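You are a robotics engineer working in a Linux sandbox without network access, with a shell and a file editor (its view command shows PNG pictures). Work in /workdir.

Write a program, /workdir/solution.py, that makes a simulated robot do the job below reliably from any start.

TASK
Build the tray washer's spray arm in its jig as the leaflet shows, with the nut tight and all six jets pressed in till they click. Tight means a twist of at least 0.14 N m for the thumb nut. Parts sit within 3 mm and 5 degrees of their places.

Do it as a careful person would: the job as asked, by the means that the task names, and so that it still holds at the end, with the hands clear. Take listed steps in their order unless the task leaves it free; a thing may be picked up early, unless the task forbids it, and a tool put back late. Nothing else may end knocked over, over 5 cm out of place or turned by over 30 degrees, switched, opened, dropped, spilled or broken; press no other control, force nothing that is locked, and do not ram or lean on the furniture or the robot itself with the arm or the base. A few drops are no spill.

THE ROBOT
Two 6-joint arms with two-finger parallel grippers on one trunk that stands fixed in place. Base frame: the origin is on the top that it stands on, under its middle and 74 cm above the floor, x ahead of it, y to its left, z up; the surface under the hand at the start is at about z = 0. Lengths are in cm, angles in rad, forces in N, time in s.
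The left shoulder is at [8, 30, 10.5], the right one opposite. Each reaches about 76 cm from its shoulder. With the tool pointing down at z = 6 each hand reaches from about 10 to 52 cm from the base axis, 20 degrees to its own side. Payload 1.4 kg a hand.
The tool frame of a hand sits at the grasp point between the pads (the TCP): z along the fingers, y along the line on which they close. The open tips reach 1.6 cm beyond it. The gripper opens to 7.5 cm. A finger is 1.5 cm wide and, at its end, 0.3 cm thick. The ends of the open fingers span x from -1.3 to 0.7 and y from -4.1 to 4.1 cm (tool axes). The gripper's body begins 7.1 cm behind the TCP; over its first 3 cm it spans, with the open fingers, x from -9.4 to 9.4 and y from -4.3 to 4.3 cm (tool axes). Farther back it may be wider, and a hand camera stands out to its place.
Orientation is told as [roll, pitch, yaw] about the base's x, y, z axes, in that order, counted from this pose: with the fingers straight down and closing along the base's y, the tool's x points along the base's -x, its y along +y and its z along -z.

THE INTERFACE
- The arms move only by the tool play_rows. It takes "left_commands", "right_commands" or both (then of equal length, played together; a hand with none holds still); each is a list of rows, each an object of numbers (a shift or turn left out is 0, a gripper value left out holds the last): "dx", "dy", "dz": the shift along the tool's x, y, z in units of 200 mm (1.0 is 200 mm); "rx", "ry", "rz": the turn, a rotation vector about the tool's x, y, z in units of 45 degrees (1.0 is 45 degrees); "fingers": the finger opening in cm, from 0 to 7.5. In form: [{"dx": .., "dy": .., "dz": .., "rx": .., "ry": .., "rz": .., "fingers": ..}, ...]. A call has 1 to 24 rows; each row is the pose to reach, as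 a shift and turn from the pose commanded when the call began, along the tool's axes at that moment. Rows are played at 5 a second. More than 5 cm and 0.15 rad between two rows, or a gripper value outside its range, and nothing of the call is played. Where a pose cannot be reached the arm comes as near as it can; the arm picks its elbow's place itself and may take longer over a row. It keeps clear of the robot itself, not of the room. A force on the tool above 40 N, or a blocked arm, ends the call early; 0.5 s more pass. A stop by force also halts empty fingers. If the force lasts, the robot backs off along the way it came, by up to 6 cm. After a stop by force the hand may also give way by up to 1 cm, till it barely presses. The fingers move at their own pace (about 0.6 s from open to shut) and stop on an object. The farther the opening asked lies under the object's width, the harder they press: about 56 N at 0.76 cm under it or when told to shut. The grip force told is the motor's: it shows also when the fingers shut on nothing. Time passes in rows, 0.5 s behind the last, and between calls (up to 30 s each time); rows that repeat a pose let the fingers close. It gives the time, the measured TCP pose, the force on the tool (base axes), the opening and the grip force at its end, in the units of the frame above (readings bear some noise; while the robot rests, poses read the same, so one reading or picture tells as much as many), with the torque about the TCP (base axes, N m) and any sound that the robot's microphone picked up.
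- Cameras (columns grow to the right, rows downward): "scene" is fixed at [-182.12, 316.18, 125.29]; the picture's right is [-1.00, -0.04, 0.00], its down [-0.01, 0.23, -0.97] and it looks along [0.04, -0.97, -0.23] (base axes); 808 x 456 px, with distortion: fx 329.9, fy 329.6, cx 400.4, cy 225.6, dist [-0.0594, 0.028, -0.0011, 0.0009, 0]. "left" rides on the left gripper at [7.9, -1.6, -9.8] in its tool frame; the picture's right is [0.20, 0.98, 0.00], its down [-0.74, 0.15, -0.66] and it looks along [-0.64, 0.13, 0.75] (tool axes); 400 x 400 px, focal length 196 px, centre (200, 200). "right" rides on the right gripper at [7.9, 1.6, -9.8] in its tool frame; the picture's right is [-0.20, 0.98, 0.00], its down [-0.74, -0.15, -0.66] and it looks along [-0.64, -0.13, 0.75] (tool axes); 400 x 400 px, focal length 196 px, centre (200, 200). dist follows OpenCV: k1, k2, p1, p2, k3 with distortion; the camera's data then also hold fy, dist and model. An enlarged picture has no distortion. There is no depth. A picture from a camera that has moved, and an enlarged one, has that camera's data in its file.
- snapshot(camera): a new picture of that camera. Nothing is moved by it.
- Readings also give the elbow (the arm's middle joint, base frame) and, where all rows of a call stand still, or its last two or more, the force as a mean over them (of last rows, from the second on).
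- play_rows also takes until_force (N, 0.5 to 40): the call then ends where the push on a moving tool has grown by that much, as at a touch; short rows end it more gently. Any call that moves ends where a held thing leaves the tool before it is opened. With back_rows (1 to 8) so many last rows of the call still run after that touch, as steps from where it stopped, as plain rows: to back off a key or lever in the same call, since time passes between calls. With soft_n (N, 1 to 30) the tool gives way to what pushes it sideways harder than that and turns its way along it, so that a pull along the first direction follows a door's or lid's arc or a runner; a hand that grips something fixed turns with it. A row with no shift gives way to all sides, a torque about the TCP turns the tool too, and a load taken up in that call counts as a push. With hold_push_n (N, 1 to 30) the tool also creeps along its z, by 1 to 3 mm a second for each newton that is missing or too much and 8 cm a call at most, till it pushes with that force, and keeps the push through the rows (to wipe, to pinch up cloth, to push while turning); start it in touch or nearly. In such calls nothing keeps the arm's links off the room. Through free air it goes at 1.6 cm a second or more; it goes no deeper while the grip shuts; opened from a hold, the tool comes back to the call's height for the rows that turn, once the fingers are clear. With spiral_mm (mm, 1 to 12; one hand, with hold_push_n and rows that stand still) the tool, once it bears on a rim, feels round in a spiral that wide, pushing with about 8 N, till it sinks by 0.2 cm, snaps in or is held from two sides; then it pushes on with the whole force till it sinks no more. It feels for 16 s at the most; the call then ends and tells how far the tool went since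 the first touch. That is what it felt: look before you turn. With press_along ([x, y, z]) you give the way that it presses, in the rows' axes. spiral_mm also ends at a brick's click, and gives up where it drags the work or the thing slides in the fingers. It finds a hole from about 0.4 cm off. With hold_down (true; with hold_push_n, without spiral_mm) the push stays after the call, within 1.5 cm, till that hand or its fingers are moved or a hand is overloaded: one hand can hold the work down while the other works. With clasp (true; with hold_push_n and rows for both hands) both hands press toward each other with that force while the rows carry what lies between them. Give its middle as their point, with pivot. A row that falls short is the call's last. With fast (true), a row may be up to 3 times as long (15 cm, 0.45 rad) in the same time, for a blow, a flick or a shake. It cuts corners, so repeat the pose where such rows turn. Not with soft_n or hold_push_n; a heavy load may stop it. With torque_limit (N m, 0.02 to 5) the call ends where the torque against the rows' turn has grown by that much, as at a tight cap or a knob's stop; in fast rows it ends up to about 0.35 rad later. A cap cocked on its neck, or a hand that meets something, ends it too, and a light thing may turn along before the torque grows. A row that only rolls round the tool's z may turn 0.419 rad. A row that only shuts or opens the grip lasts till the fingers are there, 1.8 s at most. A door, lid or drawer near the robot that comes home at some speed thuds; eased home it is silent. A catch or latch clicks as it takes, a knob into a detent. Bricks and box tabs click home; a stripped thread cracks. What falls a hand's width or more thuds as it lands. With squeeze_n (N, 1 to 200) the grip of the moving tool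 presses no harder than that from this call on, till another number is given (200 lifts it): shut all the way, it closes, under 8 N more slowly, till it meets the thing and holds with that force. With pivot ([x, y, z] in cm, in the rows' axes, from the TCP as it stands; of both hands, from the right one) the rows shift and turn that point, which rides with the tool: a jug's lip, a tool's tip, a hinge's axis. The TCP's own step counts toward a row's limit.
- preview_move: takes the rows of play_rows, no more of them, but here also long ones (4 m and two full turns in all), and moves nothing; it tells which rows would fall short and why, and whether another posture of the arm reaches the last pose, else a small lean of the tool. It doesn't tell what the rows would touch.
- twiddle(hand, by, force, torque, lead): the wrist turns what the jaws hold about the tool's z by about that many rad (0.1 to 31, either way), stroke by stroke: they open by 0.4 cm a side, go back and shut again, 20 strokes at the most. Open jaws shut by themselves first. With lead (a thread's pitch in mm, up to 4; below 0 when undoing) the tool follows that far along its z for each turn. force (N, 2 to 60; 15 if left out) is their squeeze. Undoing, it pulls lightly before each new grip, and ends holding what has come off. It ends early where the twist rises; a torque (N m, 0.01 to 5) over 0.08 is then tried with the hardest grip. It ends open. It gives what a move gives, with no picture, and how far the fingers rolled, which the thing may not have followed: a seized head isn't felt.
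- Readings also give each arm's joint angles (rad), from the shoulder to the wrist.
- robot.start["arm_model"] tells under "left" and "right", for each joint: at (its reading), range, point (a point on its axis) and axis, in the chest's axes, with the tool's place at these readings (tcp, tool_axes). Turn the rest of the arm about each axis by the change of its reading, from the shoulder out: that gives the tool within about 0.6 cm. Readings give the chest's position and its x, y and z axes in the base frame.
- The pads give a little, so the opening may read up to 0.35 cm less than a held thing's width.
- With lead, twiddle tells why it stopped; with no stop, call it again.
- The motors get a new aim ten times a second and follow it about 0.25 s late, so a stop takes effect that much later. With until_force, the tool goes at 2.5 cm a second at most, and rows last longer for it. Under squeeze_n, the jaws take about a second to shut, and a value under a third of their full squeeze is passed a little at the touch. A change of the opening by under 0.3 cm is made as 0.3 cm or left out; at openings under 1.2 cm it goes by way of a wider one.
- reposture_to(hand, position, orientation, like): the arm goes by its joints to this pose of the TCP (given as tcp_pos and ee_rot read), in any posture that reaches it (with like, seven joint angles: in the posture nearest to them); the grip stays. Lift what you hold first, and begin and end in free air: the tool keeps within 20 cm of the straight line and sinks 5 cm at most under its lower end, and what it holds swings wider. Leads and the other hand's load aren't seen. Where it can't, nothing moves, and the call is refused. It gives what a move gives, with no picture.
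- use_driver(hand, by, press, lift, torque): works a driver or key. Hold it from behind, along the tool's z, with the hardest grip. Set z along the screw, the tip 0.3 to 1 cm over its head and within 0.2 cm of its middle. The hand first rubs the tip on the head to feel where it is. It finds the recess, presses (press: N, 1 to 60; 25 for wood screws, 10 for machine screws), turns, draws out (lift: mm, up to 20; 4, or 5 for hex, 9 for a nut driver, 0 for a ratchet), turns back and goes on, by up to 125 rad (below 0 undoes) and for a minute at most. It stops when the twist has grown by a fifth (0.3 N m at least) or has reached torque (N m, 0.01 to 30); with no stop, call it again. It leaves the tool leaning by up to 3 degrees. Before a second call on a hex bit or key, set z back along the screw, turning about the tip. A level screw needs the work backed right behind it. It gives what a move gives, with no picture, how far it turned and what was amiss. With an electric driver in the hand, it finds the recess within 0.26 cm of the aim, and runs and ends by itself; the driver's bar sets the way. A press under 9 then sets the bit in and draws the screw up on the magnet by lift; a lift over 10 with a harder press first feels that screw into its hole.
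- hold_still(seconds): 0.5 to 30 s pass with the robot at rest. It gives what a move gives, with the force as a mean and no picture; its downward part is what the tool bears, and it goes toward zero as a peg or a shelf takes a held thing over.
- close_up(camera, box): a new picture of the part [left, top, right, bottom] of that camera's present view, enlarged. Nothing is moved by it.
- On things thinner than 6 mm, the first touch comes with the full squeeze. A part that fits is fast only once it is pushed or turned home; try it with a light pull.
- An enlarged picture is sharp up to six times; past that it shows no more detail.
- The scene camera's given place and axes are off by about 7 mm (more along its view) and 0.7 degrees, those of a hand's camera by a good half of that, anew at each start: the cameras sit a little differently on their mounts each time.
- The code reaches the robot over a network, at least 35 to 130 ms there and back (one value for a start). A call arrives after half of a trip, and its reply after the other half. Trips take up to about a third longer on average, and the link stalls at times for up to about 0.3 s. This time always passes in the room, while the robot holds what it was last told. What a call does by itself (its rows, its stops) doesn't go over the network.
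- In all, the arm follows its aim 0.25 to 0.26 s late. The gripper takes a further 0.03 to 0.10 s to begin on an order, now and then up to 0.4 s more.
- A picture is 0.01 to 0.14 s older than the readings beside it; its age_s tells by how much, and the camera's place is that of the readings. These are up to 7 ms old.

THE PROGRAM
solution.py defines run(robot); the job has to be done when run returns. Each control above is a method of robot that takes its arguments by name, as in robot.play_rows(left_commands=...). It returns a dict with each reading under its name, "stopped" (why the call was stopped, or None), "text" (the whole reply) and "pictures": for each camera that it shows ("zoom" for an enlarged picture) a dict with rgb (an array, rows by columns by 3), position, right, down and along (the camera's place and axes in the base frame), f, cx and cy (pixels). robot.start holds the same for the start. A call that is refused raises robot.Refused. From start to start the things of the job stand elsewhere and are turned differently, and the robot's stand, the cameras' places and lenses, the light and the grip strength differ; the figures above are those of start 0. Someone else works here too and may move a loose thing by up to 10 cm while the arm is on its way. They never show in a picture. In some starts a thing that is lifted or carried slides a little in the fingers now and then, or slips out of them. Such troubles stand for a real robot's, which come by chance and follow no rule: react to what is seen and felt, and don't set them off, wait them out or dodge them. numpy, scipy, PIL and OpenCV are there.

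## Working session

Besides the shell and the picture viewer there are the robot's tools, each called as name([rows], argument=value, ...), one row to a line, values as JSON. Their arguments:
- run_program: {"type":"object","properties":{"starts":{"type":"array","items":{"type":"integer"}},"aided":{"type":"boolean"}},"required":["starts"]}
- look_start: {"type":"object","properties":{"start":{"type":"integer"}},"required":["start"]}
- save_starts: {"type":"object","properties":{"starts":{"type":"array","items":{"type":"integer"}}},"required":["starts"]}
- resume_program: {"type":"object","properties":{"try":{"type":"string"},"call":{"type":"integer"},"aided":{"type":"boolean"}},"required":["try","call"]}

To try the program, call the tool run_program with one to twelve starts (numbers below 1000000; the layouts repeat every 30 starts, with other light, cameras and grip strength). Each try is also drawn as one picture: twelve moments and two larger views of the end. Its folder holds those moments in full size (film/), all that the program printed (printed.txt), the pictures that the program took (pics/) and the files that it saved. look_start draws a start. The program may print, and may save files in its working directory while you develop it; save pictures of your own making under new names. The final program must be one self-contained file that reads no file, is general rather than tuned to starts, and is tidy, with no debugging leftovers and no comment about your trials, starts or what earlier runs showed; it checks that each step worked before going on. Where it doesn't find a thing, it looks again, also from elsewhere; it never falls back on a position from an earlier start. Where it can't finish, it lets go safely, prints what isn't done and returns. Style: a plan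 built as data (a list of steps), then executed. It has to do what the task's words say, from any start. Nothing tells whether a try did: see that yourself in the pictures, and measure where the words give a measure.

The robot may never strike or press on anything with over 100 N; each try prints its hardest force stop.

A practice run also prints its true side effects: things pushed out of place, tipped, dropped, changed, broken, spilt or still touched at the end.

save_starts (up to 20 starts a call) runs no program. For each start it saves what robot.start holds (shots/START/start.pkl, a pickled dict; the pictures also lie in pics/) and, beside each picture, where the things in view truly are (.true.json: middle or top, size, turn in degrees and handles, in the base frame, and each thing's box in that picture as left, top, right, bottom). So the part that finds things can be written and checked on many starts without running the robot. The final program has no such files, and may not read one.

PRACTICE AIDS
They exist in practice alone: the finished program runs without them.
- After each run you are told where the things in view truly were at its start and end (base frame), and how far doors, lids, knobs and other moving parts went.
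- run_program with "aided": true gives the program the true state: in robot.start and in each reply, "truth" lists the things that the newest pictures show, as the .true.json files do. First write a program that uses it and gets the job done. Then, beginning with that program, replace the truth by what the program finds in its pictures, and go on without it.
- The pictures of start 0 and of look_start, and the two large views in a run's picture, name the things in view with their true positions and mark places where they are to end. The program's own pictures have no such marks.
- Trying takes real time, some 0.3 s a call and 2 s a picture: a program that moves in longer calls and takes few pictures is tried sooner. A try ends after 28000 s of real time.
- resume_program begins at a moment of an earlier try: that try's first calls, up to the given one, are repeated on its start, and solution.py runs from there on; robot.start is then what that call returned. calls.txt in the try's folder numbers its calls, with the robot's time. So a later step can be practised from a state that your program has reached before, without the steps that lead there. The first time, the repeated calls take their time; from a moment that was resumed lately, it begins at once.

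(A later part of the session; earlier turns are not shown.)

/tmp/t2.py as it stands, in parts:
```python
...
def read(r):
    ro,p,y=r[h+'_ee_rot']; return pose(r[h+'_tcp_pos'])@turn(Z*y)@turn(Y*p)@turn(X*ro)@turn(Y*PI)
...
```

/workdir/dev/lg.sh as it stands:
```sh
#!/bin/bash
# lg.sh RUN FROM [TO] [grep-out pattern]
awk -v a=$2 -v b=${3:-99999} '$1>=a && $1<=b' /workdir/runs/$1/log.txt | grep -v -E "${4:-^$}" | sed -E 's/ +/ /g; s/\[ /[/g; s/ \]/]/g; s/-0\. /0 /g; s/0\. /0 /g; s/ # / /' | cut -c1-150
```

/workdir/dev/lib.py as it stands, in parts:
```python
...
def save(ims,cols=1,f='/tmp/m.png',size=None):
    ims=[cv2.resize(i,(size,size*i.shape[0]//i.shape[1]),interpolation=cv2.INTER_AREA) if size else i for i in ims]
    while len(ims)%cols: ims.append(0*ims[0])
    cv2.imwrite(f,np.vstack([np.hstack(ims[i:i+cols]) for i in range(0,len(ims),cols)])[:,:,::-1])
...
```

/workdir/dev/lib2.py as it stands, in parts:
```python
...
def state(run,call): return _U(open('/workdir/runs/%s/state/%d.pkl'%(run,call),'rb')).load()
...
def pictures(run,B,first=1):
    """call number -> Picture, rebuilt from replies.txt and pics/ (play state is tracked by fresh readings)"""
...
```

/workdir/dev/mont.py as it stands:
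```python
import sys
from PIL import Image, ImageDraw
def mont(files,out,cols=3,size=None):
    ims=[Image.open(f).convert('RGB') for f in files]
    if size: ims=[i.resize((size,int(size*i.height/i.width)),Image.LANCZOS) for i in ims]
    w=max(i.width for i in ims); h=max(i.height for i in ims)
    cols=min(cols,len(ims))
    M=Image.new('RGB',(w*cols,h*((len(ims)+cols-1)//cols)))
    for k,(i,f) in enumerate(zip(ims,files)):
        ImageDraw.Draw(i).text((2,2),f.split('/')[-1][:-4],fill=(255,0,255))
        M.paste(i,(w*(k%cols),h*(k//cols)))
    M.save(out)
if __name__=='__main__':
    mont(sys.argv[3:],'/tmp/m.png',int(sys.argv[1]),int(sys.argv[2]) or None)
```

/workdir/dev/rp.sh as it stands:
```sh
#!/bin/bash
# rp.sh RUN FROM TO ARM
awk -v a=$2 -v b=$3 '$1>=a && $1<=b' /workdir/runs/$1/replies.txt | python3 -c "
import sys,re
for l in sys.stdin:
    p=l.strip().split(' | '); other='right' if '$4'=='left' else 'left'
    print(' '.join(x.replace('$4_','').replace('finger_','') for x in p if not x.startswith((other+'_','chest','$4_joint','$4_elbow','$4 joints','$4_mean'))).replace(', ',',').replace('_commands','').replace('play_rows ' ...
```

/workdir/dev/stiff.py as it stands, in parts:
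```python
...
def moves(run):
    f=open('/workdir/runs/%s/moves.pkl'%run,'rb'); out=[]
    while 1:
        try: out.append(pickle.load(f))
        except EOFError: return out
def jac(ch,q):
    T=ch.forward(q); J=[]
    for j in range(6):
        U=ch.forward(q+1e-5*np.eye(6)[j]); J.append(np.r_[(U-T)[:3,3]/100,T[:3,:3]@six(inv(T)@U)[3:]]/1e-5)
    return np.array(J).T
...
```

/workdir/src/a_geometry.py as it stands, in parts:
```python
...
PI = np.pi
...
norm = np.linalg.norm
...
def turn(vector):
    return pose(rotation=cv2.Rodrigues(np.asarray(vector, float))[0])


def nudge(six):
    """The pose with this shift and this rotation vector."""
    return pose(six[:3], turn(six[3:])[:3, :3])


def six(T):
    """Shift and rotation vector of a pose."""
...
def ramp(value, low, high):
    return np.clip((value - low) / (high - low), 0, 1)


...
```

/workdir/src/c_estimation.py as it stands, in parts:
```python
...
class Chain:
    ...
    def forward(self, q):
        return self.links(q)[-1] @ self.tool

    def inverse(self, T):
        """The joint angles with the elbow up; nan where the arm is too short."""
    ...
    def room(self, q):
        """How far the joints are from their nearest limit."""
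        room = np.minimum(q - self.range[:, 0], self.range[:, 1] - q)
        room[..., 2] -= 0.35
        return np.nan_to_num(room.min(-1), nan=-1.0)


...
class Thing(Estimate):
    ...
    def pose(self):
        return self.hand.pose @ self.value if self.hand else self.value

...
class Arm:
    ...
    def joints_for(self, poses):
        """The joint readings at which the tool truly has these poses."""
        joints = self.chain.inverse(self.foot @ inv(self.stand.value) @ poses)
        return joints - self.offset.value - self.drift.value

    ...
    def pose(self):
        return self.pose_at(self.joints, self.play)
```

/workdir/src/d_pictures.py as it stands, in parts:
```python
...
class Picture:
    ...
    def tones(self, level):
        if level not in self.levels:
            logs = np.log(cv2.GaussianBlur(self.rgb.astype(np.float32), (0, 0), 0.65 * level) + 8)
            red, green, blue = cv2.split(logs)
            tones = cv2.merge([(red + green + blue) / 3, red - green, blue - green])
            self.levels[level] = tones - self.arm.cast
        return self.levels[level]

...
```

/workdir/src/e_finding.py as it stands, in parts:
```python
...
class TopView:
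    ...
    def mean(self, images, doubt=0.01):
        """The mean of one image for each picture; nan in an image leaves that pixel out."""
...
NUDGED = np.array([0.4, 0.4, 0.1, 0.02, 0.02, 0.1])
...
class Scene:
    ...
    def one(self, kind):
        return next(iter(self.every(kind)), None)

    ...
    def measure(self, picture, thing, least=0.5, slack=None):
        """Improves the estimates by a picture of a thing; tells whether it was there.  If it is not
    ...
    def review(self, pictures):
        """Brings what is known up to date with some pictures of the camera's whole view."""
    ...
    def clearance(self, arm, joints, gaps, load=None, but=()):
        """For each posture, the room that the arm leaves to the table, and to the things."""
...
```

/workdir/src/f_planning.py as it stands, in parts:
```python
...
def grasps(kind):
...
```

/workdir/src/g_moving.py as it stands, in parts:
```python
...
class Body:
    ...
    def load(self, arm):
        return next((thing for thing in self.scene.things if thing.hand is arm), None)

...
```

View /tmp/m.png

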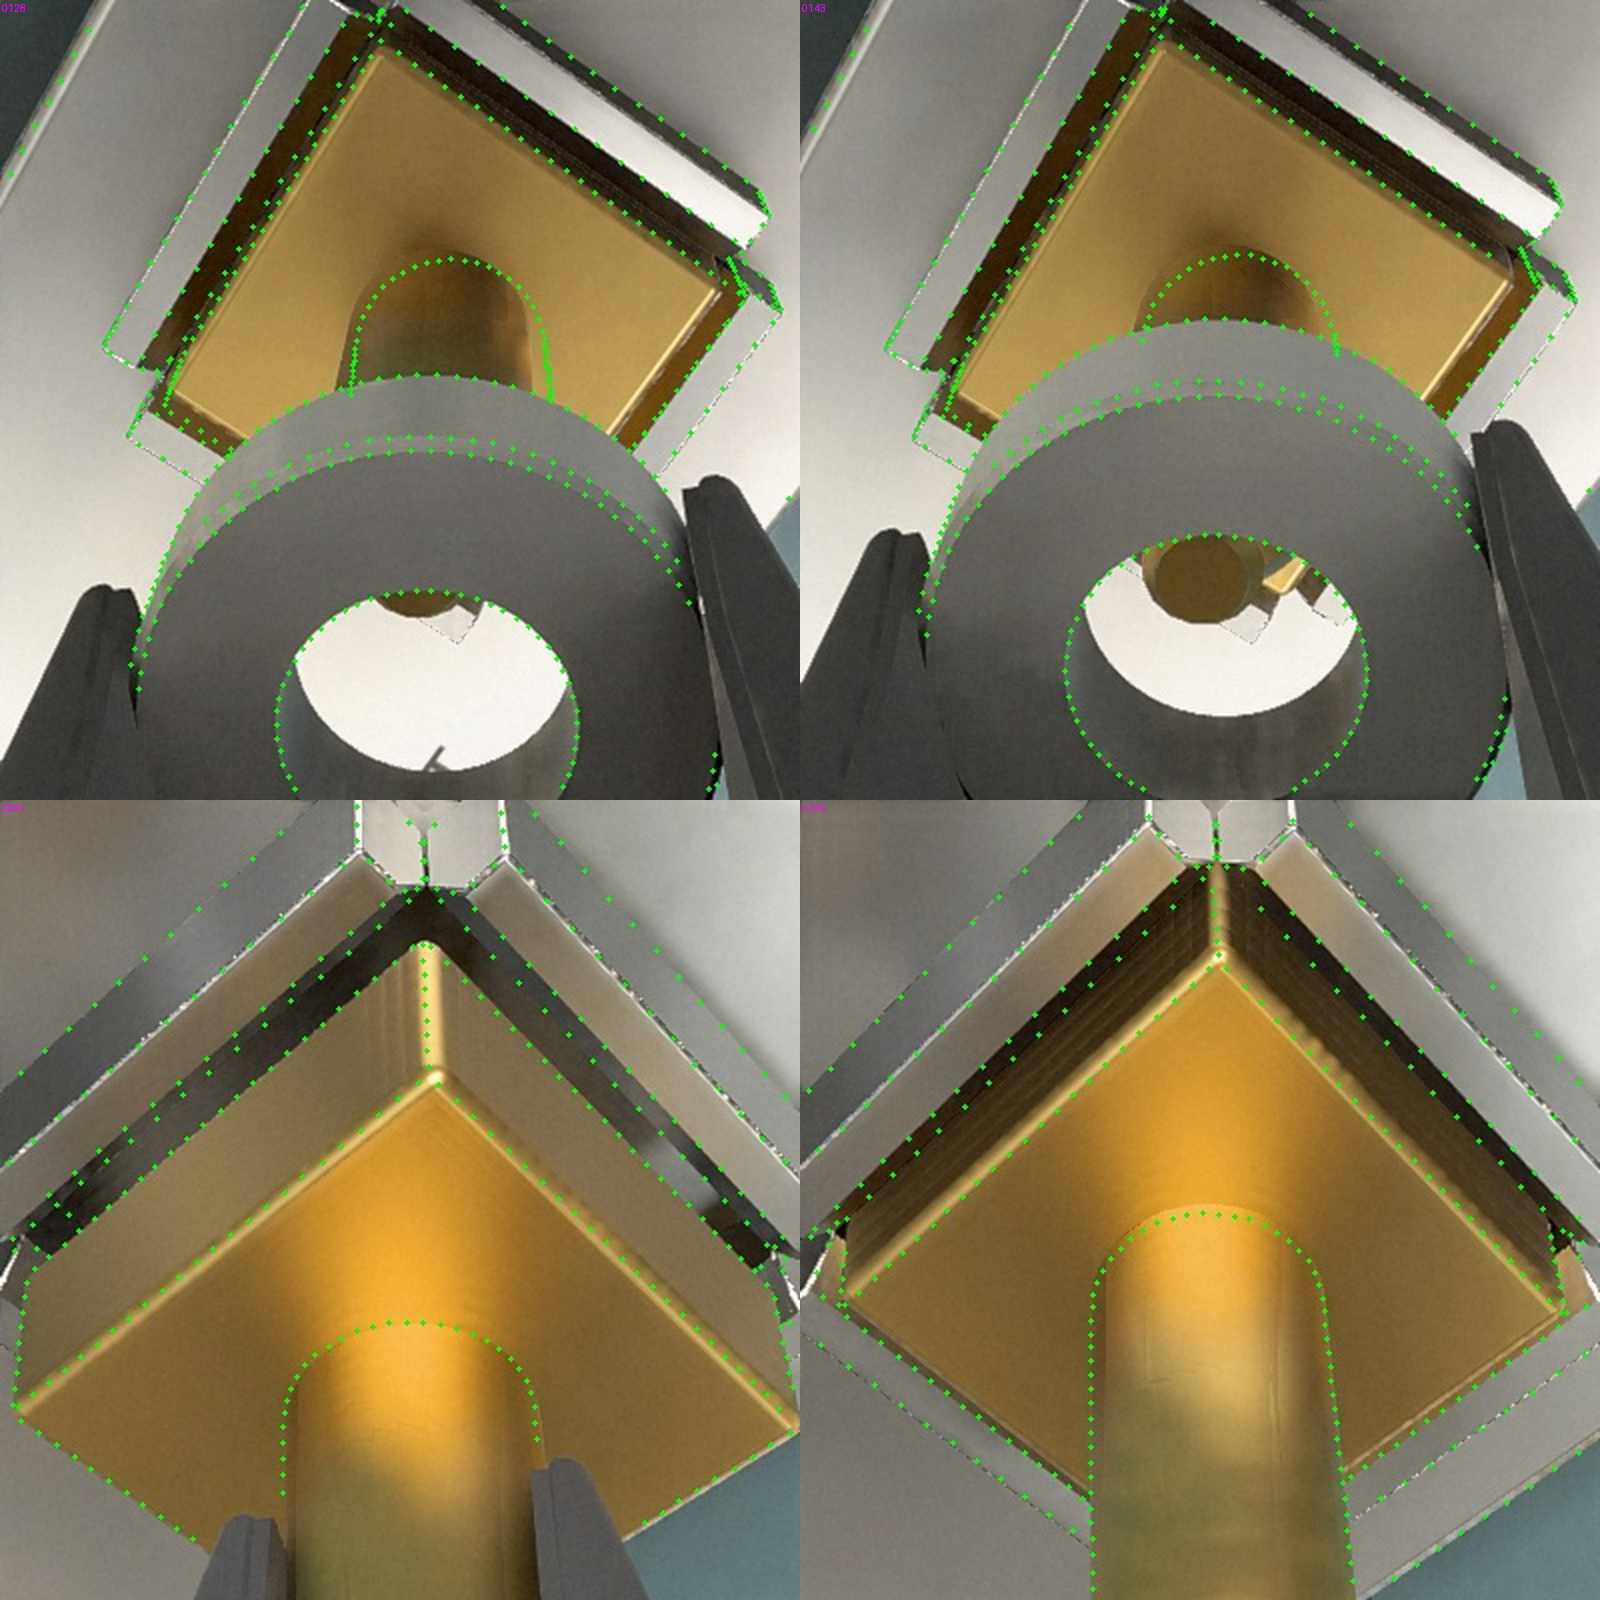

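```bash
cd /workdir; cat > dev/jets.py <<'E'
import sys,re,numpy as np
np.set_printoptions(precision=2,suppress=True,linewidth=200)
for run in sys.argv[1:]:
    d='/workdir/runs/%s/'%run
    T={int(l.split()[0]):eval(l[l.index('['):]) for l in open(d+'truth.txt')}
    L=[l.rstrip() for l in open(d+'log.txt')]; step=''
    last=[t for t in T[max(T)]]
    seated=[t for n in sorted(T)[::-1] for t in T[n] if 'jet' in t[0] and 6.2<t[1][2]<7.0 and t[3]<3]
    for i,l in enumerate(L):
        if 'MARK STEP' in l: step=l
        if 'MARK aimed' in l and 'jet' in step:
            out=[]; n0=int(l.split()[0])
            held=max((t for t in T[n0] if 'jet' in t[0] and 'holder' not in t[0]),key=lambda t:t[1][2])
            fin=min(seated,key=lambda t:np.hypot(*np.subtract(t[1],held[1])[:2])); fin=np.array(fin[1])
            def tr(n):
                c=[t for t in T.get(n,[]) if 'jet' in t[0] and np.hypot(*(t[1]-fin)[:2])<2.5]
                return '%s t%d'%(np.subtract(c[0][1],fin),c[0][3]) if c else '?'
            out.append('%s %s aimed %s'%(run[-7:],held[0][:3],tr(n0))); lt=None
            for m in L[i+1:]:
                n=int(m.split()[0])
                if 'touch left' in m: lt=(n,m.split()[4],re.findall(r'\[.*?\]',m)[-1])
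                if lt and 'touch' not in m and 'REPLY' not in m: out.append('touch %s %s F%s'%(lt[1],tr(lt[0]),re.sub(' +',' ',lt[2]))); lt=None
                if 'felt' in m: out.append('felt %s %s'%(m.split()[4],tr(n)))
                if 'push' in m and 'snap' in m: out.append('snap@'+m.split()[3])
                if 'seated' in m or 'TROUBLE' in m or 'MARK' in m: out.append(m[:60] if 'TROUBLE' in m else ''); break
            print(n0,' | '.join(out))
E
python dev/jets.py 031_start0 031_start1 031_start5
```

```text
616 _start0 blu aimed [0.  0.  0.8] t1 | touch 0.82 [0.1 0.  0.7] t0 F[-1.4 -1.5 5.9] | felt 0.26 [-0.2  0.   0.3] t4 | snap@18 | 
700 _start0 blu aimed [0.  0.1 0. ] t2 | touch 0.59 [0.  0.1 0. ] t2 F[-0.4 0.9 5.3] | felt 0.03 [0.  0.1 0. ] t1 | snap@14 | 
775 _start0 blu aimed [0.  0.  0.9] t1 | touch 0.84 [0.1 0.1 0.7] t0 F[-1.6 -0.3 5.4] | felt 0.10 [-0.3 -0.1  0.3] t9 | snap@16 | 
850 _start0 blu aimed [ 0.  -0.1  0. ] t0 | touch 0.78 [ 0.  -0.1  0. ] t0 F[-2.3 -0.1 7. ] | felt -0.10 [ 0.1 -0.1  0. ] t0 | 
916 _start0 red aimed [0.  0.  1.9] t2 | touch 1.11 [0.2 0.  1. ] t2 F[-1.4 0.8 5.1] | 
1041 _start0 red aimed [-0.2 -0.1  2.3] t1 | touch 0.56 [0.  0.  0.6] t1 F[-3.8 2.4 3.9] | snap@14 | 
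590 _start1 blu aimed [0. 0. 1.] t1 | touch 0.76 [0.  0.1 0.7] t0 F[-1.1 2.1 5.8] | felt 0.19 [-0.3  0.2  0.3] t8 | snap@19 | 
675 _start1 blu aimed [ 0.  -0.1  0.9] t1 | touch 0.72 [0.1 0.  0.6] t1 F[-1.9 1.2 6. ] | felt 0.27 [0.1 0.2 0.1] t5 | 
759 _start1 blu aimed [0.  0.  0.9] t1 | touch 0.99 [0.1 0.  0.7] t1 F[-2.8 -0.1 6.4] | felt 0.24 [0.  0.2 0.3] t9 | snap@18 | 
839 _start1 blu aimed [ 0.  -0.1  0. ] t0 | touch 1.02 [ 0.  -0.1  0. ] t0 F[-2.5 -1.4 6. ] | felt 0.03 [ 0.  -0.2  0. ] t0 | snap@12 | 
957 _start1 red aimed [-0.3 -0.3  1.9] t4 | touch 1.78 [-0.2 -0.3  1.7] t4 F[0.8 0.1 5.4] | felt 0.66 [ 0.  -0.1  0.5] t3 | snap@20 | 
1043 _start1 red aimed [-0.1  0.   1.9] t1 | touch 0.68 [0.  0.  0.5] t1 F[-5.4 -4.4 6.1] | snap@18 | 
802 _start5 blu aimed [0. 0. 1.] t2 | touch 0.66 [0.  0.  0.5] t1 F[-1.8 -0.2 5.7] | felt 0.12 [-0.3  0.1  0.2] t6 | snap@12 | 
855 _start5 blu aimed [-0.2 -0.3  1. ] t1 | touch 0.86 [-0.1 -0.1  0.6] t1 F[-1.6 -0.6 5.3] | felt 0.35 [0.  0.  0.2] t4 | snap@14 | 
911 _start5 blu aimed [-0.1  0.2  1.1] t4 | touch 0.81 [0.  0.2 0.6] t3 F[-1.5 2.1 2.3] | felt 0.30 [0.  0.3 0.3] t6 | snap@15 | 
1001 _start5 blu aimed [0. 0. 0.] t4 | touch 1.18 [0.1 0.  0. ] t4 F[-3.8 0.4 5.8] | felt 0.96 [0.1 0.  0. ] t3 | 1009 # TROUBLE press a blue jet in Trouble('the blue jet doe
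1032 _start5 blu aimed [0. 0. 0.] t3 | touch 1.25 [0. 0. 0.] t3 F[-0.2 1.1 6.6] | felt 0.57 [0. 0. 0.] t2 | 
```

```bash
cd /workdir; dev/lg.sh 031_start5 975 1062 "route" | cut -c1-120;  python - <<'E'
T={int(l.split()[0]):eval(l[l.index('['):]) for l in open('/workdir/runs/031_start5/truth.txt')}
for n in range(1001,1062):
    c=[t for t in T.get(n,[]) if t[0]=='blue jet' and abs(t[1][1]+11.6)<2 and t[1][0]>30]
    if c and n%3==0: print(n,c[0][1:])
E
```

```text
975 fit blue jet q 0.57 ev 622/1030 strain 0.7 [0.06 0.03 0.07 0.28 -0.32 -0.25]
980 fit blue jet q 0.45 ev 530/982 strain 1.6 [-0.1 0.06 0.07 0.36 -0.13 0.07]
980 fit blue jet q 0.45 ev 530/1015 strain 0.2 [-0.1 0.06 0.07 0.38 -0.18 0.05]
980 at grasp [0.07 0.03 0.03 0 0 -0.]
981 grip blue jet 1.78 1.91 [-0.07 -0.03 -0.03 0 0 0.]
983 fit blue jet q 0.58 ev 499/784 strain 0.5 [0.02 0.08 0.04 0.17 0.53 0.15]
987 fit blue jet q 0.66 ev 519/727 strain 29.0 [0.16 0.04 -0.07 1.19 -4.7 0.35]
987 fit blue jet q 0.65 ev 520/770 strain 8.0 [0.16 0.04 -0.04 1.43 -4.85 -1.78]
988 fit jig q 0.87 ev 500/527 strain 5.7 [0.03 -0.13 0.15 -0.59 -0.01 -0.18]
988 fit tube q 0.87 ev 503/587 strain 1.4 [-0.03 -0.12 0.05 -0.02 -0.09 -0.03]
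989 fit tube q 0.97 ev 510/535 strain 4.6 [0.01 -0.13 -0.04 0.14 -0.26 0.05]
989 fit blue jet q 0.68 ev 298/406 strain 1.2 [0.02 0.03 -0.06 0.76 -0.29 -0.31]
989 miss 0.52
992 fit tube q 0.99 ev 539/543 strain 0.9 [0.03 -0.04 -0.03 -0.32 -0.07 0.04]
992 fit blue jet q 0.67 ev 290/396 strain 0.8 [0.01 0.01 -0.05 0.51 -0.13 -0.32]
992 miss 0.11
995 fit tube q 0.99 ev 543/555 strain 0.9 [-0.01 -0.07 -0.05 -0.38 0.04 -0.05]
995 fit blue jet q 0.68 ev 289/387 strain 0.3 [0 0.01 -0.02 0.27 -0.05 -0.34]
995 miss 0.10
998 fit tube q 0.99 ev 558/555 strain 0.9 [0.01 -0.06 -0.04 -0.36 0.03 -0.03]
998 fit blue jet q 0.74 ev 307/381 strain 0.2 [0 0 -0.02 0.14 0.03 -0.25]
998 miss 0.07
1001 fit tube q 0.99 ev 561/556 strain 1.1 [0.03 -0.05 -0.04 -0.34 -0.02 0.03]
1001 fit blue jet q 0.68 ev 285/380 strain 0.1 [0 0 -0.01 0.14 0.02 -0.22]
1001 miss 0.02
1001 MARK aimed clock 1372 real 1332 cpu 78
1002 touch left 1.22 lag 0.28 [0.03 0 0.03 0 0.01 0.01] [-0.1 1.3 3.7]
1003 touch left 1.21 lag 0.57 [0.04 -0.01 0.04 0 0.01 0.01] [-1.5 1.2 3.5]
1004 touch left 1.20 lag 0.85 [0.03 0.01 0.03 0 0.01 0.] [-2.6 -0.9 3.8]
1005 touch left 1.18 lag 1.14 [0.05 -0.02 0.05 0 0.01 -0.] [-3.8 0.4 5.8]
1006 felt 1.18 0.96 [0.11 0.06 0.11 0.02 0.11 -0.03] [-7.5 -0.6 11.5]
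1009 TROUBLE press a blue jet in Trouble('the blue jet does not go in')
1013 fit blue jet q 0.59 ev 467/713 strain 22.6 [0.06 0.06 -0.02 2.86 1.53 -0.89]
1013 fit blue jet q 0.59 ev 465/688 strain 7.1 [0.08 0.08 -0.07 3.76 1.18 -1.3]
1014 fit jig q 0.87 ev 499/576 strain 6.6 [0 -0.13 0.16 -0.66 -0.13 -0.11]
1014 fit tube q 0.82 ev 518/626 strain 1.7 [0.09 0.03 0.04 0.14 -0.06 0.08]
1015 fit tube q 0.99 ev 558/566 strain 0.8 [0.02 0.01 -0.02 -0.14 -0.2 -0.04]
1015 fit blue jet q 0.64 ev 281/390 strain 1.7 [-0.01 0.02 0.16 0.53 -0.37 -0.44]
1015 miss 0.33
1018 fit tube q 0.98 ev 535/535 strain 1.3 [0.04 -0.03 -0.05 -0.32 -0.15 -0.03]
1018 fit blue jet q 0.63 ev 264/373 strain 0.3 [-0.01 0.01 0.05 0.2 0 -0.05]
1018 miss 0.12
1021 fit tube q 1.00 ev 536/537 strain 1.1 [0.03 -0.04 -0.03 -0.32 -0.03 -0.14]
1021 fit blue jet q 0.64 ev 264/368 strain 0.3 [-0.01 0.01 0.03 0.14 0.24 -0.]
1021 miss 0.11
1024 fit tube q 0.99 ev 525/540 strain 0.8 [-0.01 -0.05 -0.05 -0.37 0.05 -0.03]
1024 fit blue jet q 0.61 ev 247/365 strain 0.3 [-0.01 0.01 0.02 0.22 0.14 -0.14]
1024 miss 0.18
1027 fit tube q 0.99 ev 525/524 strain 1.0 [-0.01 -0.06 -0.05 -0.4 0.05 -0.07]
1027 fit blue jet q 0.60 ev 243/365 strain 0.2 [-0.01 0.01 0.01 0.17 0.09 -0.18]
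1027 miss 0.16
1030 fit tube q 1.00 ev 526/520 strain 0.9 [-0.02 -0.06 -0.04 -0.34 0.08 -0.08]
1030 fit blue jet q 0.62 ev 251/363 strain 0.3 [-0.01 0.01 0.02 0.17 0.11 -0.08]
1030 miss 0.12
1032 MARK aimed clock 1415 real 1395 cpu 79
1033 touch left 1.28 lag 0.26 [-0.01 -0.01 -0.02 0 0.01 -0.] [0.5 -1.4 2.3]
1034 touch left 1.28 lag 0.56 [-0.01 -0.01 -0.01 0 0.01 0.] [1. -0.6 4.4]
1035 touch left 1.25 lag 0.83 [-0.01 -0.04 -0.01 0 0 0.] [-0.2 1.1 6.6]
1036 felt 1.25 0.57 [0.35 -0.35 0.33 0 0.09 0.] [-2. 0.5 9.7]
1037 push 10 left 0.58 [-0.01 -0.02 -0.01 0 0.03 0.] [-0.8 1. 9.2] 
1038 push 12 left 0.54 [0 -0.04 0 0 0.02 -0.] [-1.5 0.3 11.4] 
1039 push 14 left 0.53 [-0.01 -0.03 -0.01 0 0.02 -0.] [-0.7 0.6 13.2] 
1040 push 16 left 0.49 [-0.02 -0.02 -0.02 0 0.02 -0.] [-0.4 1.1 15.9] 
1041 push 18 left 0.48 [-0.02 0 -0.03 -0.01 0.01 -0.] [-0.2 1.6 17.] 
1042 push 20 left 0.45 [-0.03 0.01 -0.04 0 0.01 -0.] [-0.6 2.3 19.3] 
1043 push 22 left 0.37 [-0.05 0.07 -0.04 -0.01 0.01 -0.] [-0.2 1.7 21.5] 
1044 push 24 left 0.26 [-0.05 0.21 -0.03 -0.01 0.01 -0.01] [-1.9 2.5 23.4] 
1045 push 26 left 0.11 [-0.07 0.22 -0.05 -0.01 0 -0.01] [-1.3 0.8 25.6] 
1046 push 28 left -0.10 [-0.06 0.26 -0.04 -0.02 0 -0.01] [-1.4 1.1 26.9] 
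1047 push 30 left -0.14 [-0.07 0.26 -0.05 -0.02 0 -0.02] [-1.8 1.3 30.1] 
1048 push 32 left -0.22 [-0.08 0.26 -0.06 -0.02 0 -0.01] [-1.4 1.6 31.8] 
1053 fit tube q 0.92 ev 439/486 strain 1.7 [-0.01 -0.1 -0.04 -0.61 0.14 -0.07]
1053 fit blue jet q 0.55 ev 230/328 strain 25.2 [0.2 -0.19 1.01 1.72 1.3 0.95]
1053 seated [0.17 0.06 0.91 0.01 0.02 0.01]
1053 TROUBLE press a blue jet in Trouble('the blue jet does not sit as it should')
1055 fit jig q 0.79 ev 497/630 strain 3.1 [-0.05 -0.2 0.09 -0.25 -0.02 0.2]
1055 fit tube q 0.77 ev 745/962 strain 1.2 [0.05 0.04 -0.04 0.21 0.06 -0.09]
1055 fit holder q 0.80 ev 192/236 strain 2.3 [-0.05 0 -0.06 0.23 -0.09 0.27]
1056 ['blue jet 0.00 180', 'blue jet 0.00 105', 'blue jet 0.00 270', 'blue jet 0.00 45']
1056 fit blue jet q 0.00 ev 0/0 strain 0.0 [0 0 0 0 0 0.]
1056 fit blue jet q 0.00 ev 0/0 strain 0.0 [0 0 0 0 0 0.]
1056 TROUBLE press a blue jet in Trouble('the blue jet is not where it seemed to be')
1002 [[32.3, -12.0, 7.8], 122.0, 5, [6.3, 9.2]]
1005 [[32.3, -12.0, 7.8], 123.0, 5, [6.3, 9.2]]
1008 [[32.0, -13.2, 7.8], 122.0, 8, [6.3, 9.3]]
1011 [[32.5, -11.3, 8.6], 121.0, 9, [7.1, 10.2]]
1014 [[32.2, -11.6, 8.8], 122.0, 12, [7.2, 10.4]]
1017 [[32.1, -12.0, 8.3], 124.0, 11, [6.8, 9.9]]
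1020 [[32.1, -12.0, 8.0], 124.0, 10, [6.4, 9.6]]
1023 [[32.4, -11.9, 7.8], 123.0, 10, [6.2, 9.3]]
1026 [[32.4, -11.9, 7.8], 124.0, 10, [6.2, 9.3]]
1029 [[32.4, -11.9, 7.8], 124.0, 10, [6.2, 9.3]]
1032 [[32.3, -11.9, 7.8], 124.0, 10, [6.2, 9.3]]
1035 [[32.3, -11.9, 7.8], 124.0, 10, [6.2, 9.3]]
1038 [[32.9, -11.7, 7.4], 134.0, 20, [5.7, 9.1]]
1041 [[32.9, -11.7, 7.4], 134.0, 20, [5.7, 9.1]]
1044 [[32.9, -11.7, 7.4], 135.0, 20, [5.7, 9.1]]
1047 [[32.9, -11.7, 7.4], 135.0, 20, [5.6, 9.1]]
1050 [[33.0, -11.7, 7.4], 134.0, 20, [5.7, 9.1]]
1053 [[32.9, -11.8, 7.4], 134.0, 17, [5.8, 9.1]]
1056 [[32.9, -11.8, 7.4], 134.0, 17, [5.8, 9.1]]
1059 [[32.9, -11.8, 7.4], 134.0, 17, [5.8, 9.1]]
```

```bash
cd /workdir; python dev/mont.py 4 450 $(ls runs/031_start5/fits/* | awk -F/ '{n=substr($4,1,4)+0; if(n>=965 && n<=1062) print}' | sed -n '1,3p;5p;7p;9p;11p;13p;15p;17,19p')
```

```text
(no output)
```

View /tmp/m.png

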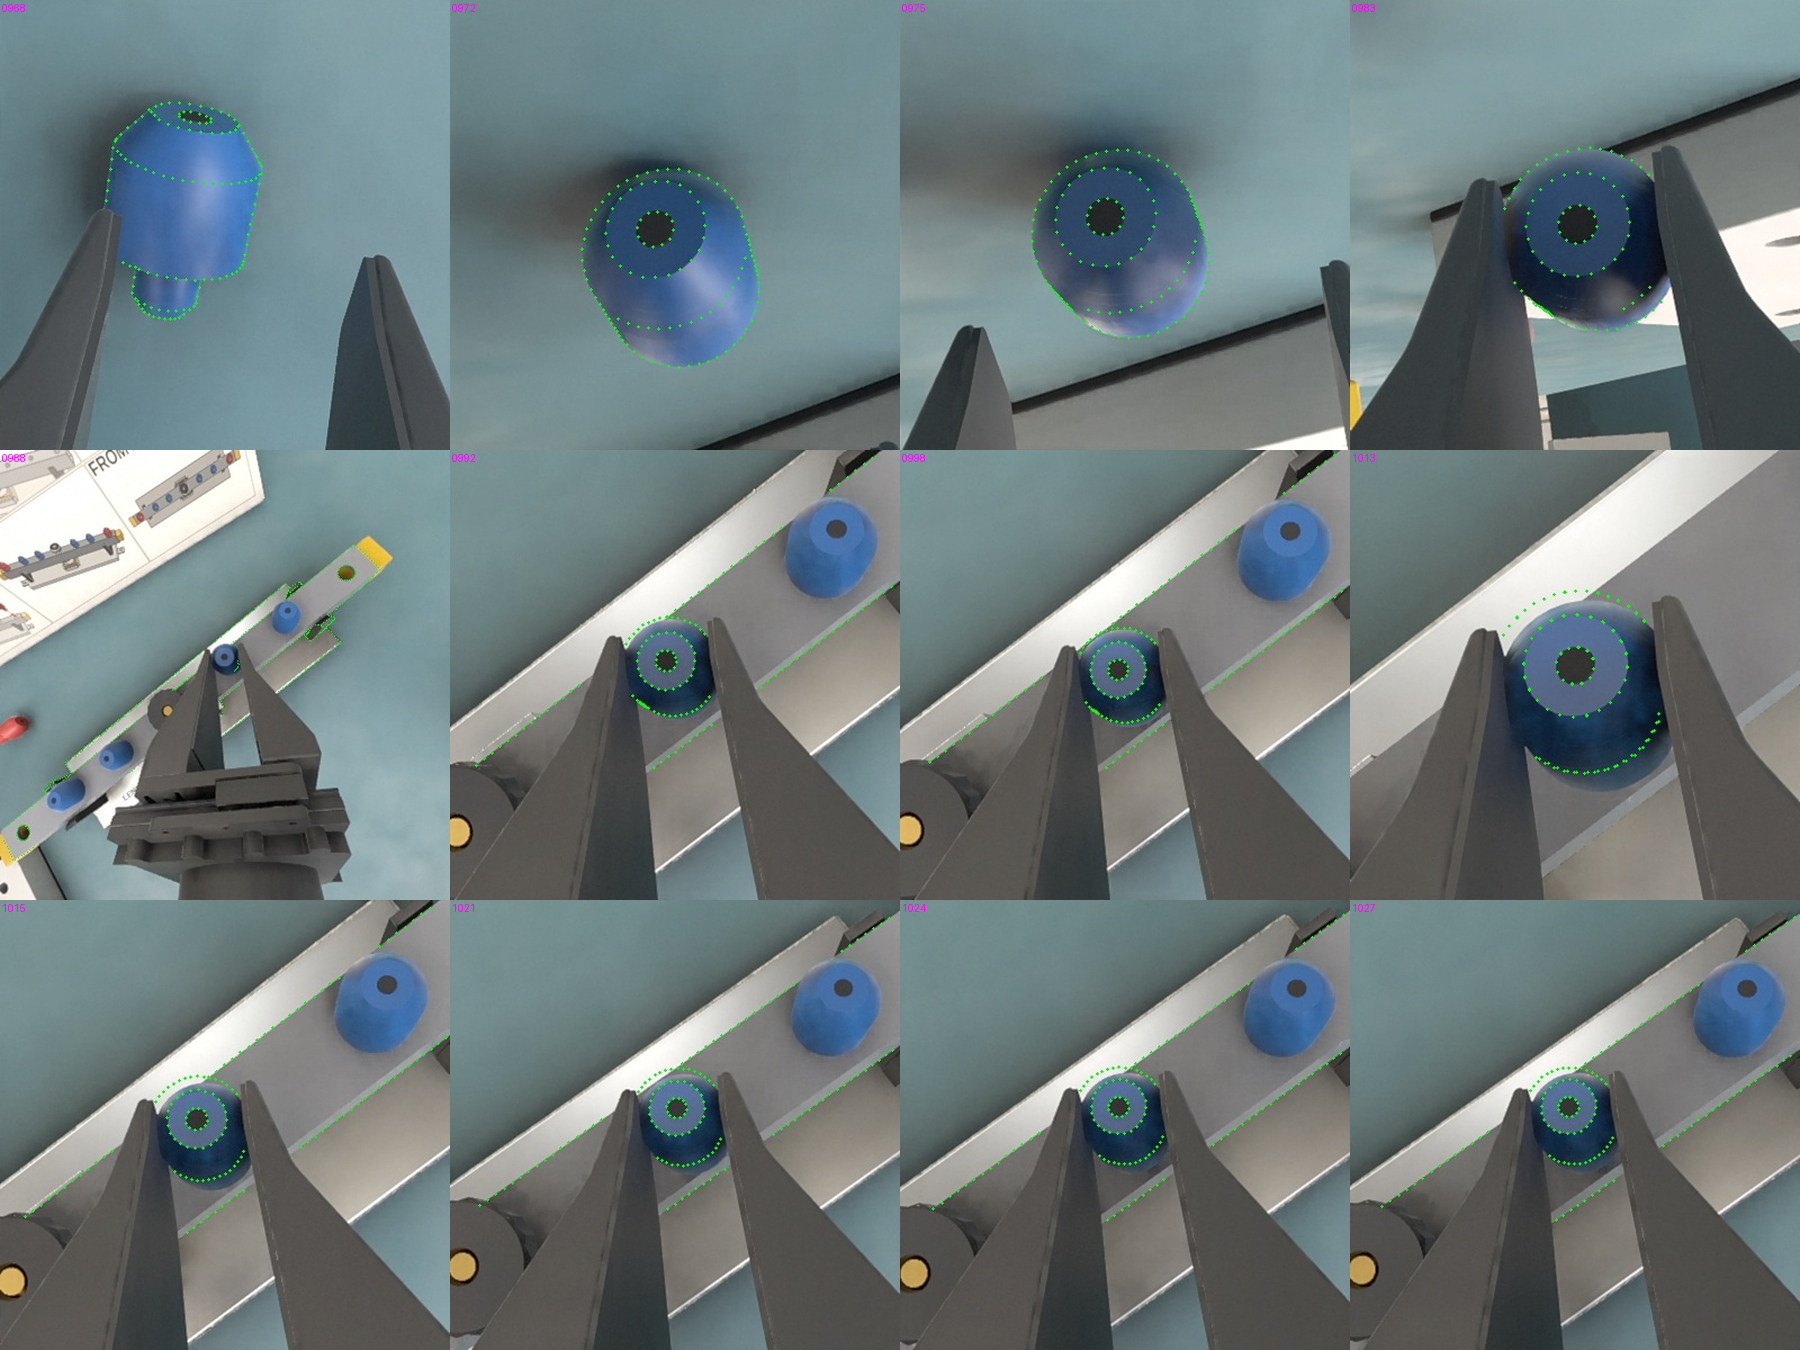

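```bash
cd /workdir; cat > /tmp/a5.py <<'E'
exec(open('/workdir/dev/lib2.py').read())
ims=[]
for run,ns in (('031_start5',(983,987,1013)),('031_start1',None),('031_start0',None)):
    B=state(run,0); P=pictures(run,B)
    if ns is None:
        L=open('/workdir/runs/%s/log.txt'%run).read().split('\n'); ns=[]
        for i,l in enumerate(L):
            if 'fit jig' in l and 'jet' in L[i-1] and 'fit' in L[i-1]: ns.append(int(L[i-1].split()[0]))
        print(ns); ns=[ns[0],ns[-1]] if run[-1]=='1' else ns[-1:]
    for n in ns:
        p=P[n]; t=p.tones(1); k=1 if t[150:250,150:250,1].mean()>t[150:250,150:250,2].mean() else 2
        ims.append(np.vstack([(255*(p.rgb/255.)**.7).astype(np.uint8),cv2.applyColorMap((255*ramp(t[...,k],-.1,.7)).astype(np.uint8),cv2.COLORMAP_TURBO)[:,:,::-1]])[np.r_[50:350,450:750],50:350])
save(ims,6)
E
python /tmp/a5.py
```

```text
[579, 664, 829, 946, 1033]
[605, 689, 758, 842, 905, 1030]
```

View /tmp/m.png

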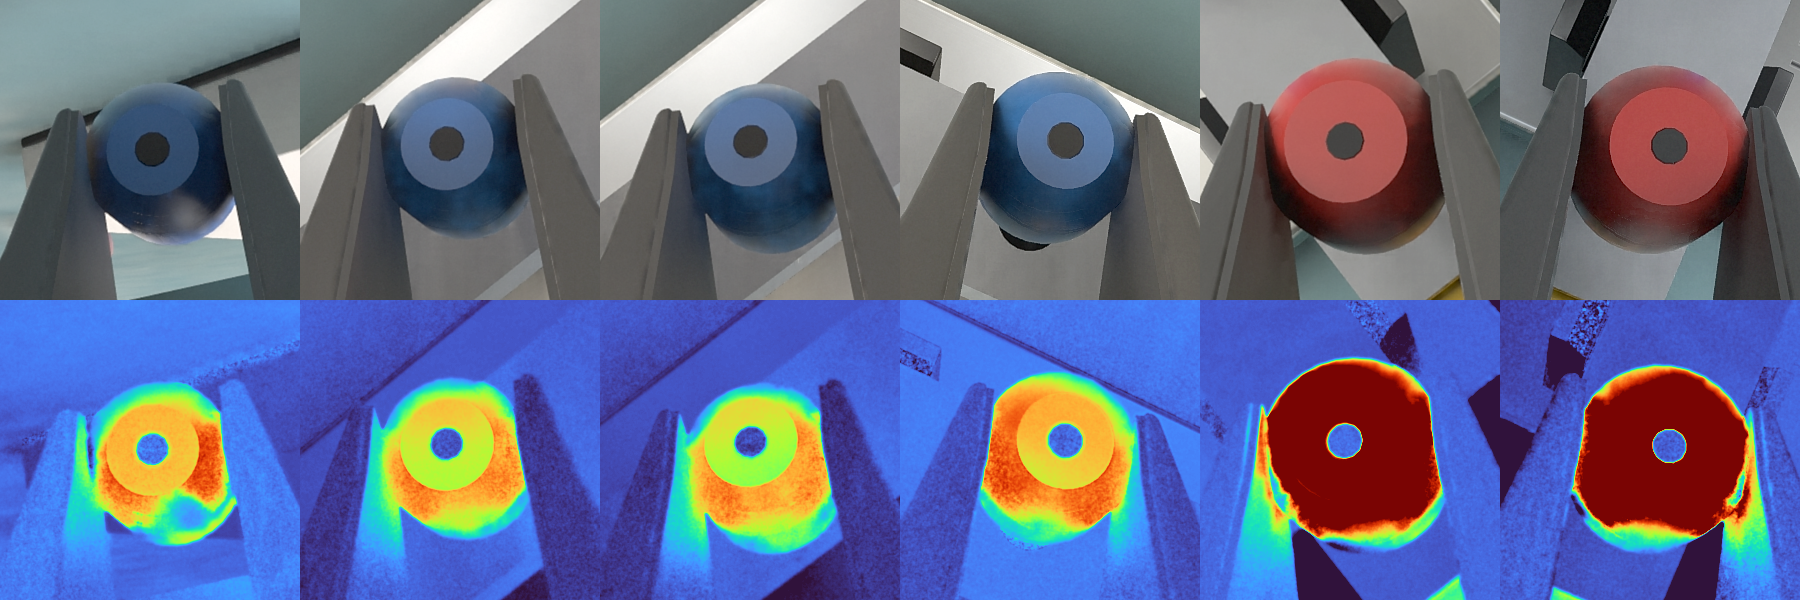

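```bash
cd /workdir; dev/rp.sh 031_start5 280 285 right 520; dev/rp.sh 031_start5 1005 1009 right 520; python - <<'E'
import pickle
f=open('/workdir/runs/031_start5/moves.pkl','rb')
while 1:
    try: m=pickle.load(f)
    except EOFError: break
    if m[0] in (281,282,283,284,1006,1007,1008,1009): print(m[0],m[1],{k:round(v*(20 if k[0]=='d' else .785),3) for k,v in m[2].items()},m[3][m[1]+'_joint angles'])
E
```

```text
280 {'commands': 2} clock: 324.9 tcp_pos: [32.26,-4.16,8.69] ee_rot: [0.044,-0.222,1.552] force: [-1.5,-0.4,5.5] ft_torque: [-0.1,-0.04,0.0] gap: 2.55 force: 51.5
281 {'commands': 3,'hold_push_n': 9,'spiral_mm': 4,'press_along': [0.20307056604633256,0.003517537759868985,0.9791577871485942]} clock: 341.9 tcp_pos: [32.15,-4.05,8.59] ee_rot: [0.012,-0.223,1.564] force: [1.3,2.8,12.5] ft_torque: [-0.28,-0.04,0.02] gap: 2.55 force: 51.6 the right tool went since the first touch: [0.01,0.02,-0.05]
282 {'commands': 4} clock: 343.4 tcp_pos: [32.7,-2.98,8.6] ee_rot: [-0.006,-0.283,1.56] force: [-0.6,-1.2,-1.5] ft_torque: [-0.12,0.06,-0.01] gap: 2.55 force: 51.5
283 {'commands': 2} clock: 344.4 tcp_pos: [32.73,-2.95,8.68] ee_rot: [-0.009,-0.3,1.55] force: [-0.5,-1.6,2.2] ft_torque: [-0.27,0.09,0.01] gap: 2.55 force: 50.6
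284 {'commands': 2} clock: 345.4 tcp_pos: [32.76,-2.99,8.71] ee_rot: [-0.012,-0.312,1.541] force: [-0.4,-0.8,1.0] ft_torque: [-0.29,0.12,0.03] gap: 2.55 force: 51.1
285 {'commands': 3} clock: 346.6 tcp_pos: [32.98,-2.6,8.73] ee_rot: [0.024,-0.26,1.543] force: [-3.1,-4.9,-2.6] ft_torque: [-0.14,0.06,-0.06] gap: 2.55 force: 50.8
1005 {'commands': 2} clock: 1376.8 tcp_pos: [31.96,-12.34,8.78] ee_rot: [0.089,0.747,2.704] force: [-3.8,0.4,5.8] ft_torque: [0.04,0.08,-0.05] gap: 1.78 force: 51.0
1006 {'commands': 3,'hold_push_n': 9,'spiral_mm': 4,'press_along': [-0.7103720016031873,-0.05400313476323765,0.7017515805283393]} clock: 1393.9 tcp_pos: [31.95,-12.32,8.51] ee_rot: [0.103,0.838,2.754] force: [-7.5,-0.6,11.5] ft_torque: [-0.06,0.1,-0.02] gap: 1.78 force: 50.6 the right tool went since the first touch: [0.01,0.04,-0.11]
1007 {'commands': 3} clock: 1395.1 tcp_pos: [31.82,-12.9,8.73] ee_rot: [0.136,0.847,2.753] force: [-1.1,-0.4,0.6] ft_torque: [-0.06,-0.09,0.02] gap: 1.78 force: 51.0
1008 {'commands': 2} clock: 1396.1 tcp_pos: [31.63,-13.6,8.76] ee_rot: [0.176,0.846,2.756] force: [-0.4,-1.0,0.8] ft_torque: [-0.05,-0.04,0.02] gap: 1.78 force: 51.2
1009 {'commands': 2} clock: 1397.2 tcp_pos: [31.4,-14.15,8.78] ee_rot: [0.199,0.845,2.751] force: [-1.2,0.1,1.3] ft_torque: [0.04,-0.05,0.01] gap: 1.78 force: 51.2
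281 right {'dx': 0.0, 'dy': 0.0, 'dz': -0.0, 'rx': -0.0, 'ry': -0.0, 'rz': -0.0} [0.789, 0.354, 0.0, 1.543, 1.093, 1.407, -0.763]
282 right {'dx': -3.155, 'dy': -1.771, 'dz': -2.883, 'rx': 0.115, 'ry': -0.146, 'rz': -0.039} [0.785, 0.346, 0.0, 1.555, 1.031, 1.379, -0.754]
283 right {'dx': -1.049, 'dy': -0.545, 'dz': 0.221, 'rx': 0.019, 'ry': -0.06, 'rz': 0.004} [0.78, 0.333, 0.0, 1.571, 1.012, 1.37, -0.745]
284 right {'dx': -0.051, 'dy': -0.03, 'dz': -0.068, 'rx': 0.006, 'ry': -0.017, 'rz': 0.01} [0.777, 0.321, 0.0, 1.588, 0.995, 1.365, -0.737]
1006 right {'dx': 0.0, 'dy': -0.0, 'dz': 0.0, 'rx': -0.0, 'ry': -0.0, 'rz': 0.0} [1.108, 0.18, 0.0, 2.162, 0.867, 2.41, -1.569]
1007 right {'dx': 2.554, 'dy': 0.563, 'dz': -1.894, 'rx': -0.007, 'ry': 0.125, 'rz': -0.006} [1.105, 0.192, 0.0, 2.147, 0.922, 2.419, -1.532]
1008 right {'dx': 0.23, 'dy': 0.591, 'dz': -0.013, 'rx': -0.034, 'ry': 0.009, 'rz': 0.002} [1.1, 0.202, 0.0, 2.138, 0.969, 2.419, -1.501]
1009 right {'dx': 0.082, 'dy': 0.707, 'dz': 0.144, 'rx': -0.038, 'ry': -0.001, 'rz': -0.002} [1.096, 0.211, 0.0, 2.131, 1.007, 2.414, -1.471]
```

```bash
cd /workdir; cat dev/stiff.py
```

```text
exec(open('/workdir/dev/lib2.py').read())
def moves(run):
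    f=open('/workdir/runs/%s/moves.pkl'%run,'rb'); out=[]
    while 1:
        try: out.append(pickle.load(f))
        except EOFError: return out
def jac(ch,q):
    T=ch.forward(q); J=[]
    for j in range(6):
        U=ch.forward(q+1e-5*np.eye(6)[j]); J.append(np.r_[(U-T)[:3,3]/100,T[:3,:3]@six(inv(T)@U)[3:]]/1e-5)
    return np.array(J).T
if __name__=='__main__':
  B=state('025_start0',565)
  for run in sys.argv[1:]:
    for a in B.arms:
        h=a.name; ch=a.chain; M=[m for m in moves(run) if m[1]==h]
        if len(M)<10: continue
        for i,m in enumerate(M):
            if m[3]['stopped'] or m[4]>2: M=M[:i]; break
        if len(M)<10: continue
        def read(r):
            ro,p,y=r[h+'_ee_rot']; return pose(r[h+'_tcp_pos'])@turn(Z*y)@turn(Y*p)@turn(X*ro)@turn(Y*PI)
        q=np.array([ch.inverse(read(m[3])) for m in M]); tau=np.array([-jac(ch,x).T@np.r_[m[3][h+'_force'],m[3][h+'_ft_torque']] for x,m in zip(q,M)])
        steps=[np.eye(4)]
        for m in M[1:]: steps.append(steps[-1]@nudge(np.array([m[2][k] for k in ('dx','dy','dz','rx','ry','rz')])*np.repeat([20,PI/4],3)))
        from scipy.optimize import least_squares
        def res(p): return np.nan_to_num((ch.inverse(read(M[0][3])@nudge(p[:6])@np.array(steps))-q-tau*p[6:12]-p[12:])*100).ravel()
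        s=least_squares(res,np.r_[np.zeros(6),np.full(6,.02),np.zeros(6)],loss='soft_l1',f_scale=.3)
        print(run,h,len(M),'K',1/s.x[6:12],'rms mrad',10*res(s.x).reshape(-1,6).std(0),'tau sd',tau.std(0))
```

```bash
cd /workdir; cat > /tmp/k2.py <<'E'
exec(open('/workdir/dev/stiff.py').read().split("if __name__")[0])
from scipy.optimize import least_squares
for run in ('031_start0','031_start1','031_start5'):
    B=state(run,0)
    for a in B.arms:
        h=a.name; ch=a.chain; M=[m for m in moves(run) if m[1]==h]
        def read(r):
            ro,p,y=r[h+'_ee_rot']; return pose(r[h+'_tcp_pos'])@turn(Z*y)@turn(Y*p)@turn(X*ro)@turn(Y*PI)
        q=np.array([ch.inverse(read(m[3])) for m in M]); tau=np.array([-jac(ch,x).T@np.r_[m[3][h+'_force'],m[3][h+'_ft_torque']] for x,m in zip(q,M)])
        st=np.array([nudge(np.array([m[2][k] for k in ('dx','dy','dz','rx','ry','rz')])*np.repeat([20,PI/4],3)) for m in M])
        pairs=[]
        for i in range(len(M)):
            for k in range(1,9):
                j=i+k
                if j>=len(M) or M[j][3]['stopped'] or M[j][4]>1 or norm(st[j][:3,3])>5: break
                if norm(np.subtract(M[j][3][h+'_force'],M[i][3][h+'_force']))>8: pairs.append((i,j,functools.reduce(np.matmul,st[i+1:j+1])))
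        if len(pairs)<10: continue
        I,Jx=np.array([p[0] for p in pairs]),np.array([p[1] for p in pairs]); D=np.array([p[2] for p in pairs])
        def res(c): return np.nan_to_num(ch.inverse(ch.forward(q[I]+tau[I]*c)@D)-q[Jx]-tau[Jx]*c).ravel()*100
        s=least_squares(res,np.full(6,.02),loss='soft_l1',f_scale=.3)
        print(run,h,len(pairs),'K',1/s.x,'mad mrad',10*np.median(abs(res(s.x).reshape(-1,6)),0),'dtau',(tau[Jx]-tau[I]).std(0))
E
python /tmp/k2.py
```

```text
031_start0 left 162 K [ 248.69   82.76   88.71 -509.5    10.78   80.59] mad mrad [ 2.86  4.38  7.38 11.18 10.84  3.91] dtau [0.95 2.84 2.1  0.74 1.06 0.16]
031_start0 right 48 K [ 84.27 145.75 115.47  10.77  10.21  24.16] mad mrad [ 5.76  5.37  5.69 28.34 13.14  7.14] dtau [0.8  0.57 0.94 0.62 0.44 0.15]
031_start1 left 65 K [ 82.78 105.88 101.05  11.87  10.1   30.82] mad mrad [ 4.25  7.09  5.16 35.43 14.27  6.79] dtau [1.06 1.23 1.78 0.95 0.48 0.18]
031_start1 right 126 K [83.77 90.9  79.15 15.69 11.42 36.65] mad mrad [ 3.73  5.53  5.77 22.02 13.54  3.95] dtau [1.12 1.94 1.88 0.8  1.37 0.12]
031_start5 left 44 K [ 91.81 157.6  199.87  51.5    9.97 188.53] mad mrad [ 4.01  5.65  5.26 45.78 12.13  6.24] dtau [1.42 1.86 1.91 0.97 0.66 0.23]
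031_start5 right 135 K [ 87.97  87.85 100.47  41.6   10.48  56.5 ] mad mrad [ 3.78  9.01  9.61 32.01 10.99  5.38] dtau [0.75 2.71 2.58 1.17 0.9  0.18]
```

```bash
cd /workdir; cat > /tmp/a6.py <<'E'
exec(open('/workdir/dev/lib2.py').read())
B=state('031_start4',164); S=B.scene; pl=B.planner; t=S.one('tube'); arm=B.arms[1]; P=pictures('031_start4',B)
S.review([P[167]]); S.measure(P[168],t,slack=NUDGED)
print(six(t.pose)*[1,1,1,57,57,57],np.degrees(arm.offset.value),six(arm.stand.value))
G=grasps('tube')
for g in G[:3]:
    T=t.pose@g.tool; q=arm.joints_for(T[None]); print(q,arm.chain.room(q),S.clearance(arm,q,3.4,but=[t]),T[:3,3],arm.drift.value*57)
E
python /tmp/a6.py
```

```text
[ 18.68 -50.08   0.02   2.69  -0.76  -1.92] [-0.26  0.45  1.06 -7.66  1.51 -3.16] [  3.1  -29.23   6.97  -0.    -0.01   0.  ]
[[-0.83  0.2   2.06  1.04  1.5  -0.75]] [0.5] (array([0.02]), array([5.])) [ 18.6  -50.18   2.11] [ 0.13 -1.01 -0.41  0.55  0.46  0.1 ]
[[-0.93  0.08  2.18  0.91  1.35 -0.83]] [0.52] (array([-0.1]), array([5.])) [ 18.44 -50.17   2.09] [ 0.13 -1.01 -0.41  0.55  0.46  0.1 ]
[[-0.76  0.35  1.93  1.17  1.63 -0.67]] [0.37] (array([-0.08]), array([5.])) [ 18.76 -50.18   2.11] [ 0.13 -1.01 -0.41  0.55  0.46  0.1 ]
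```

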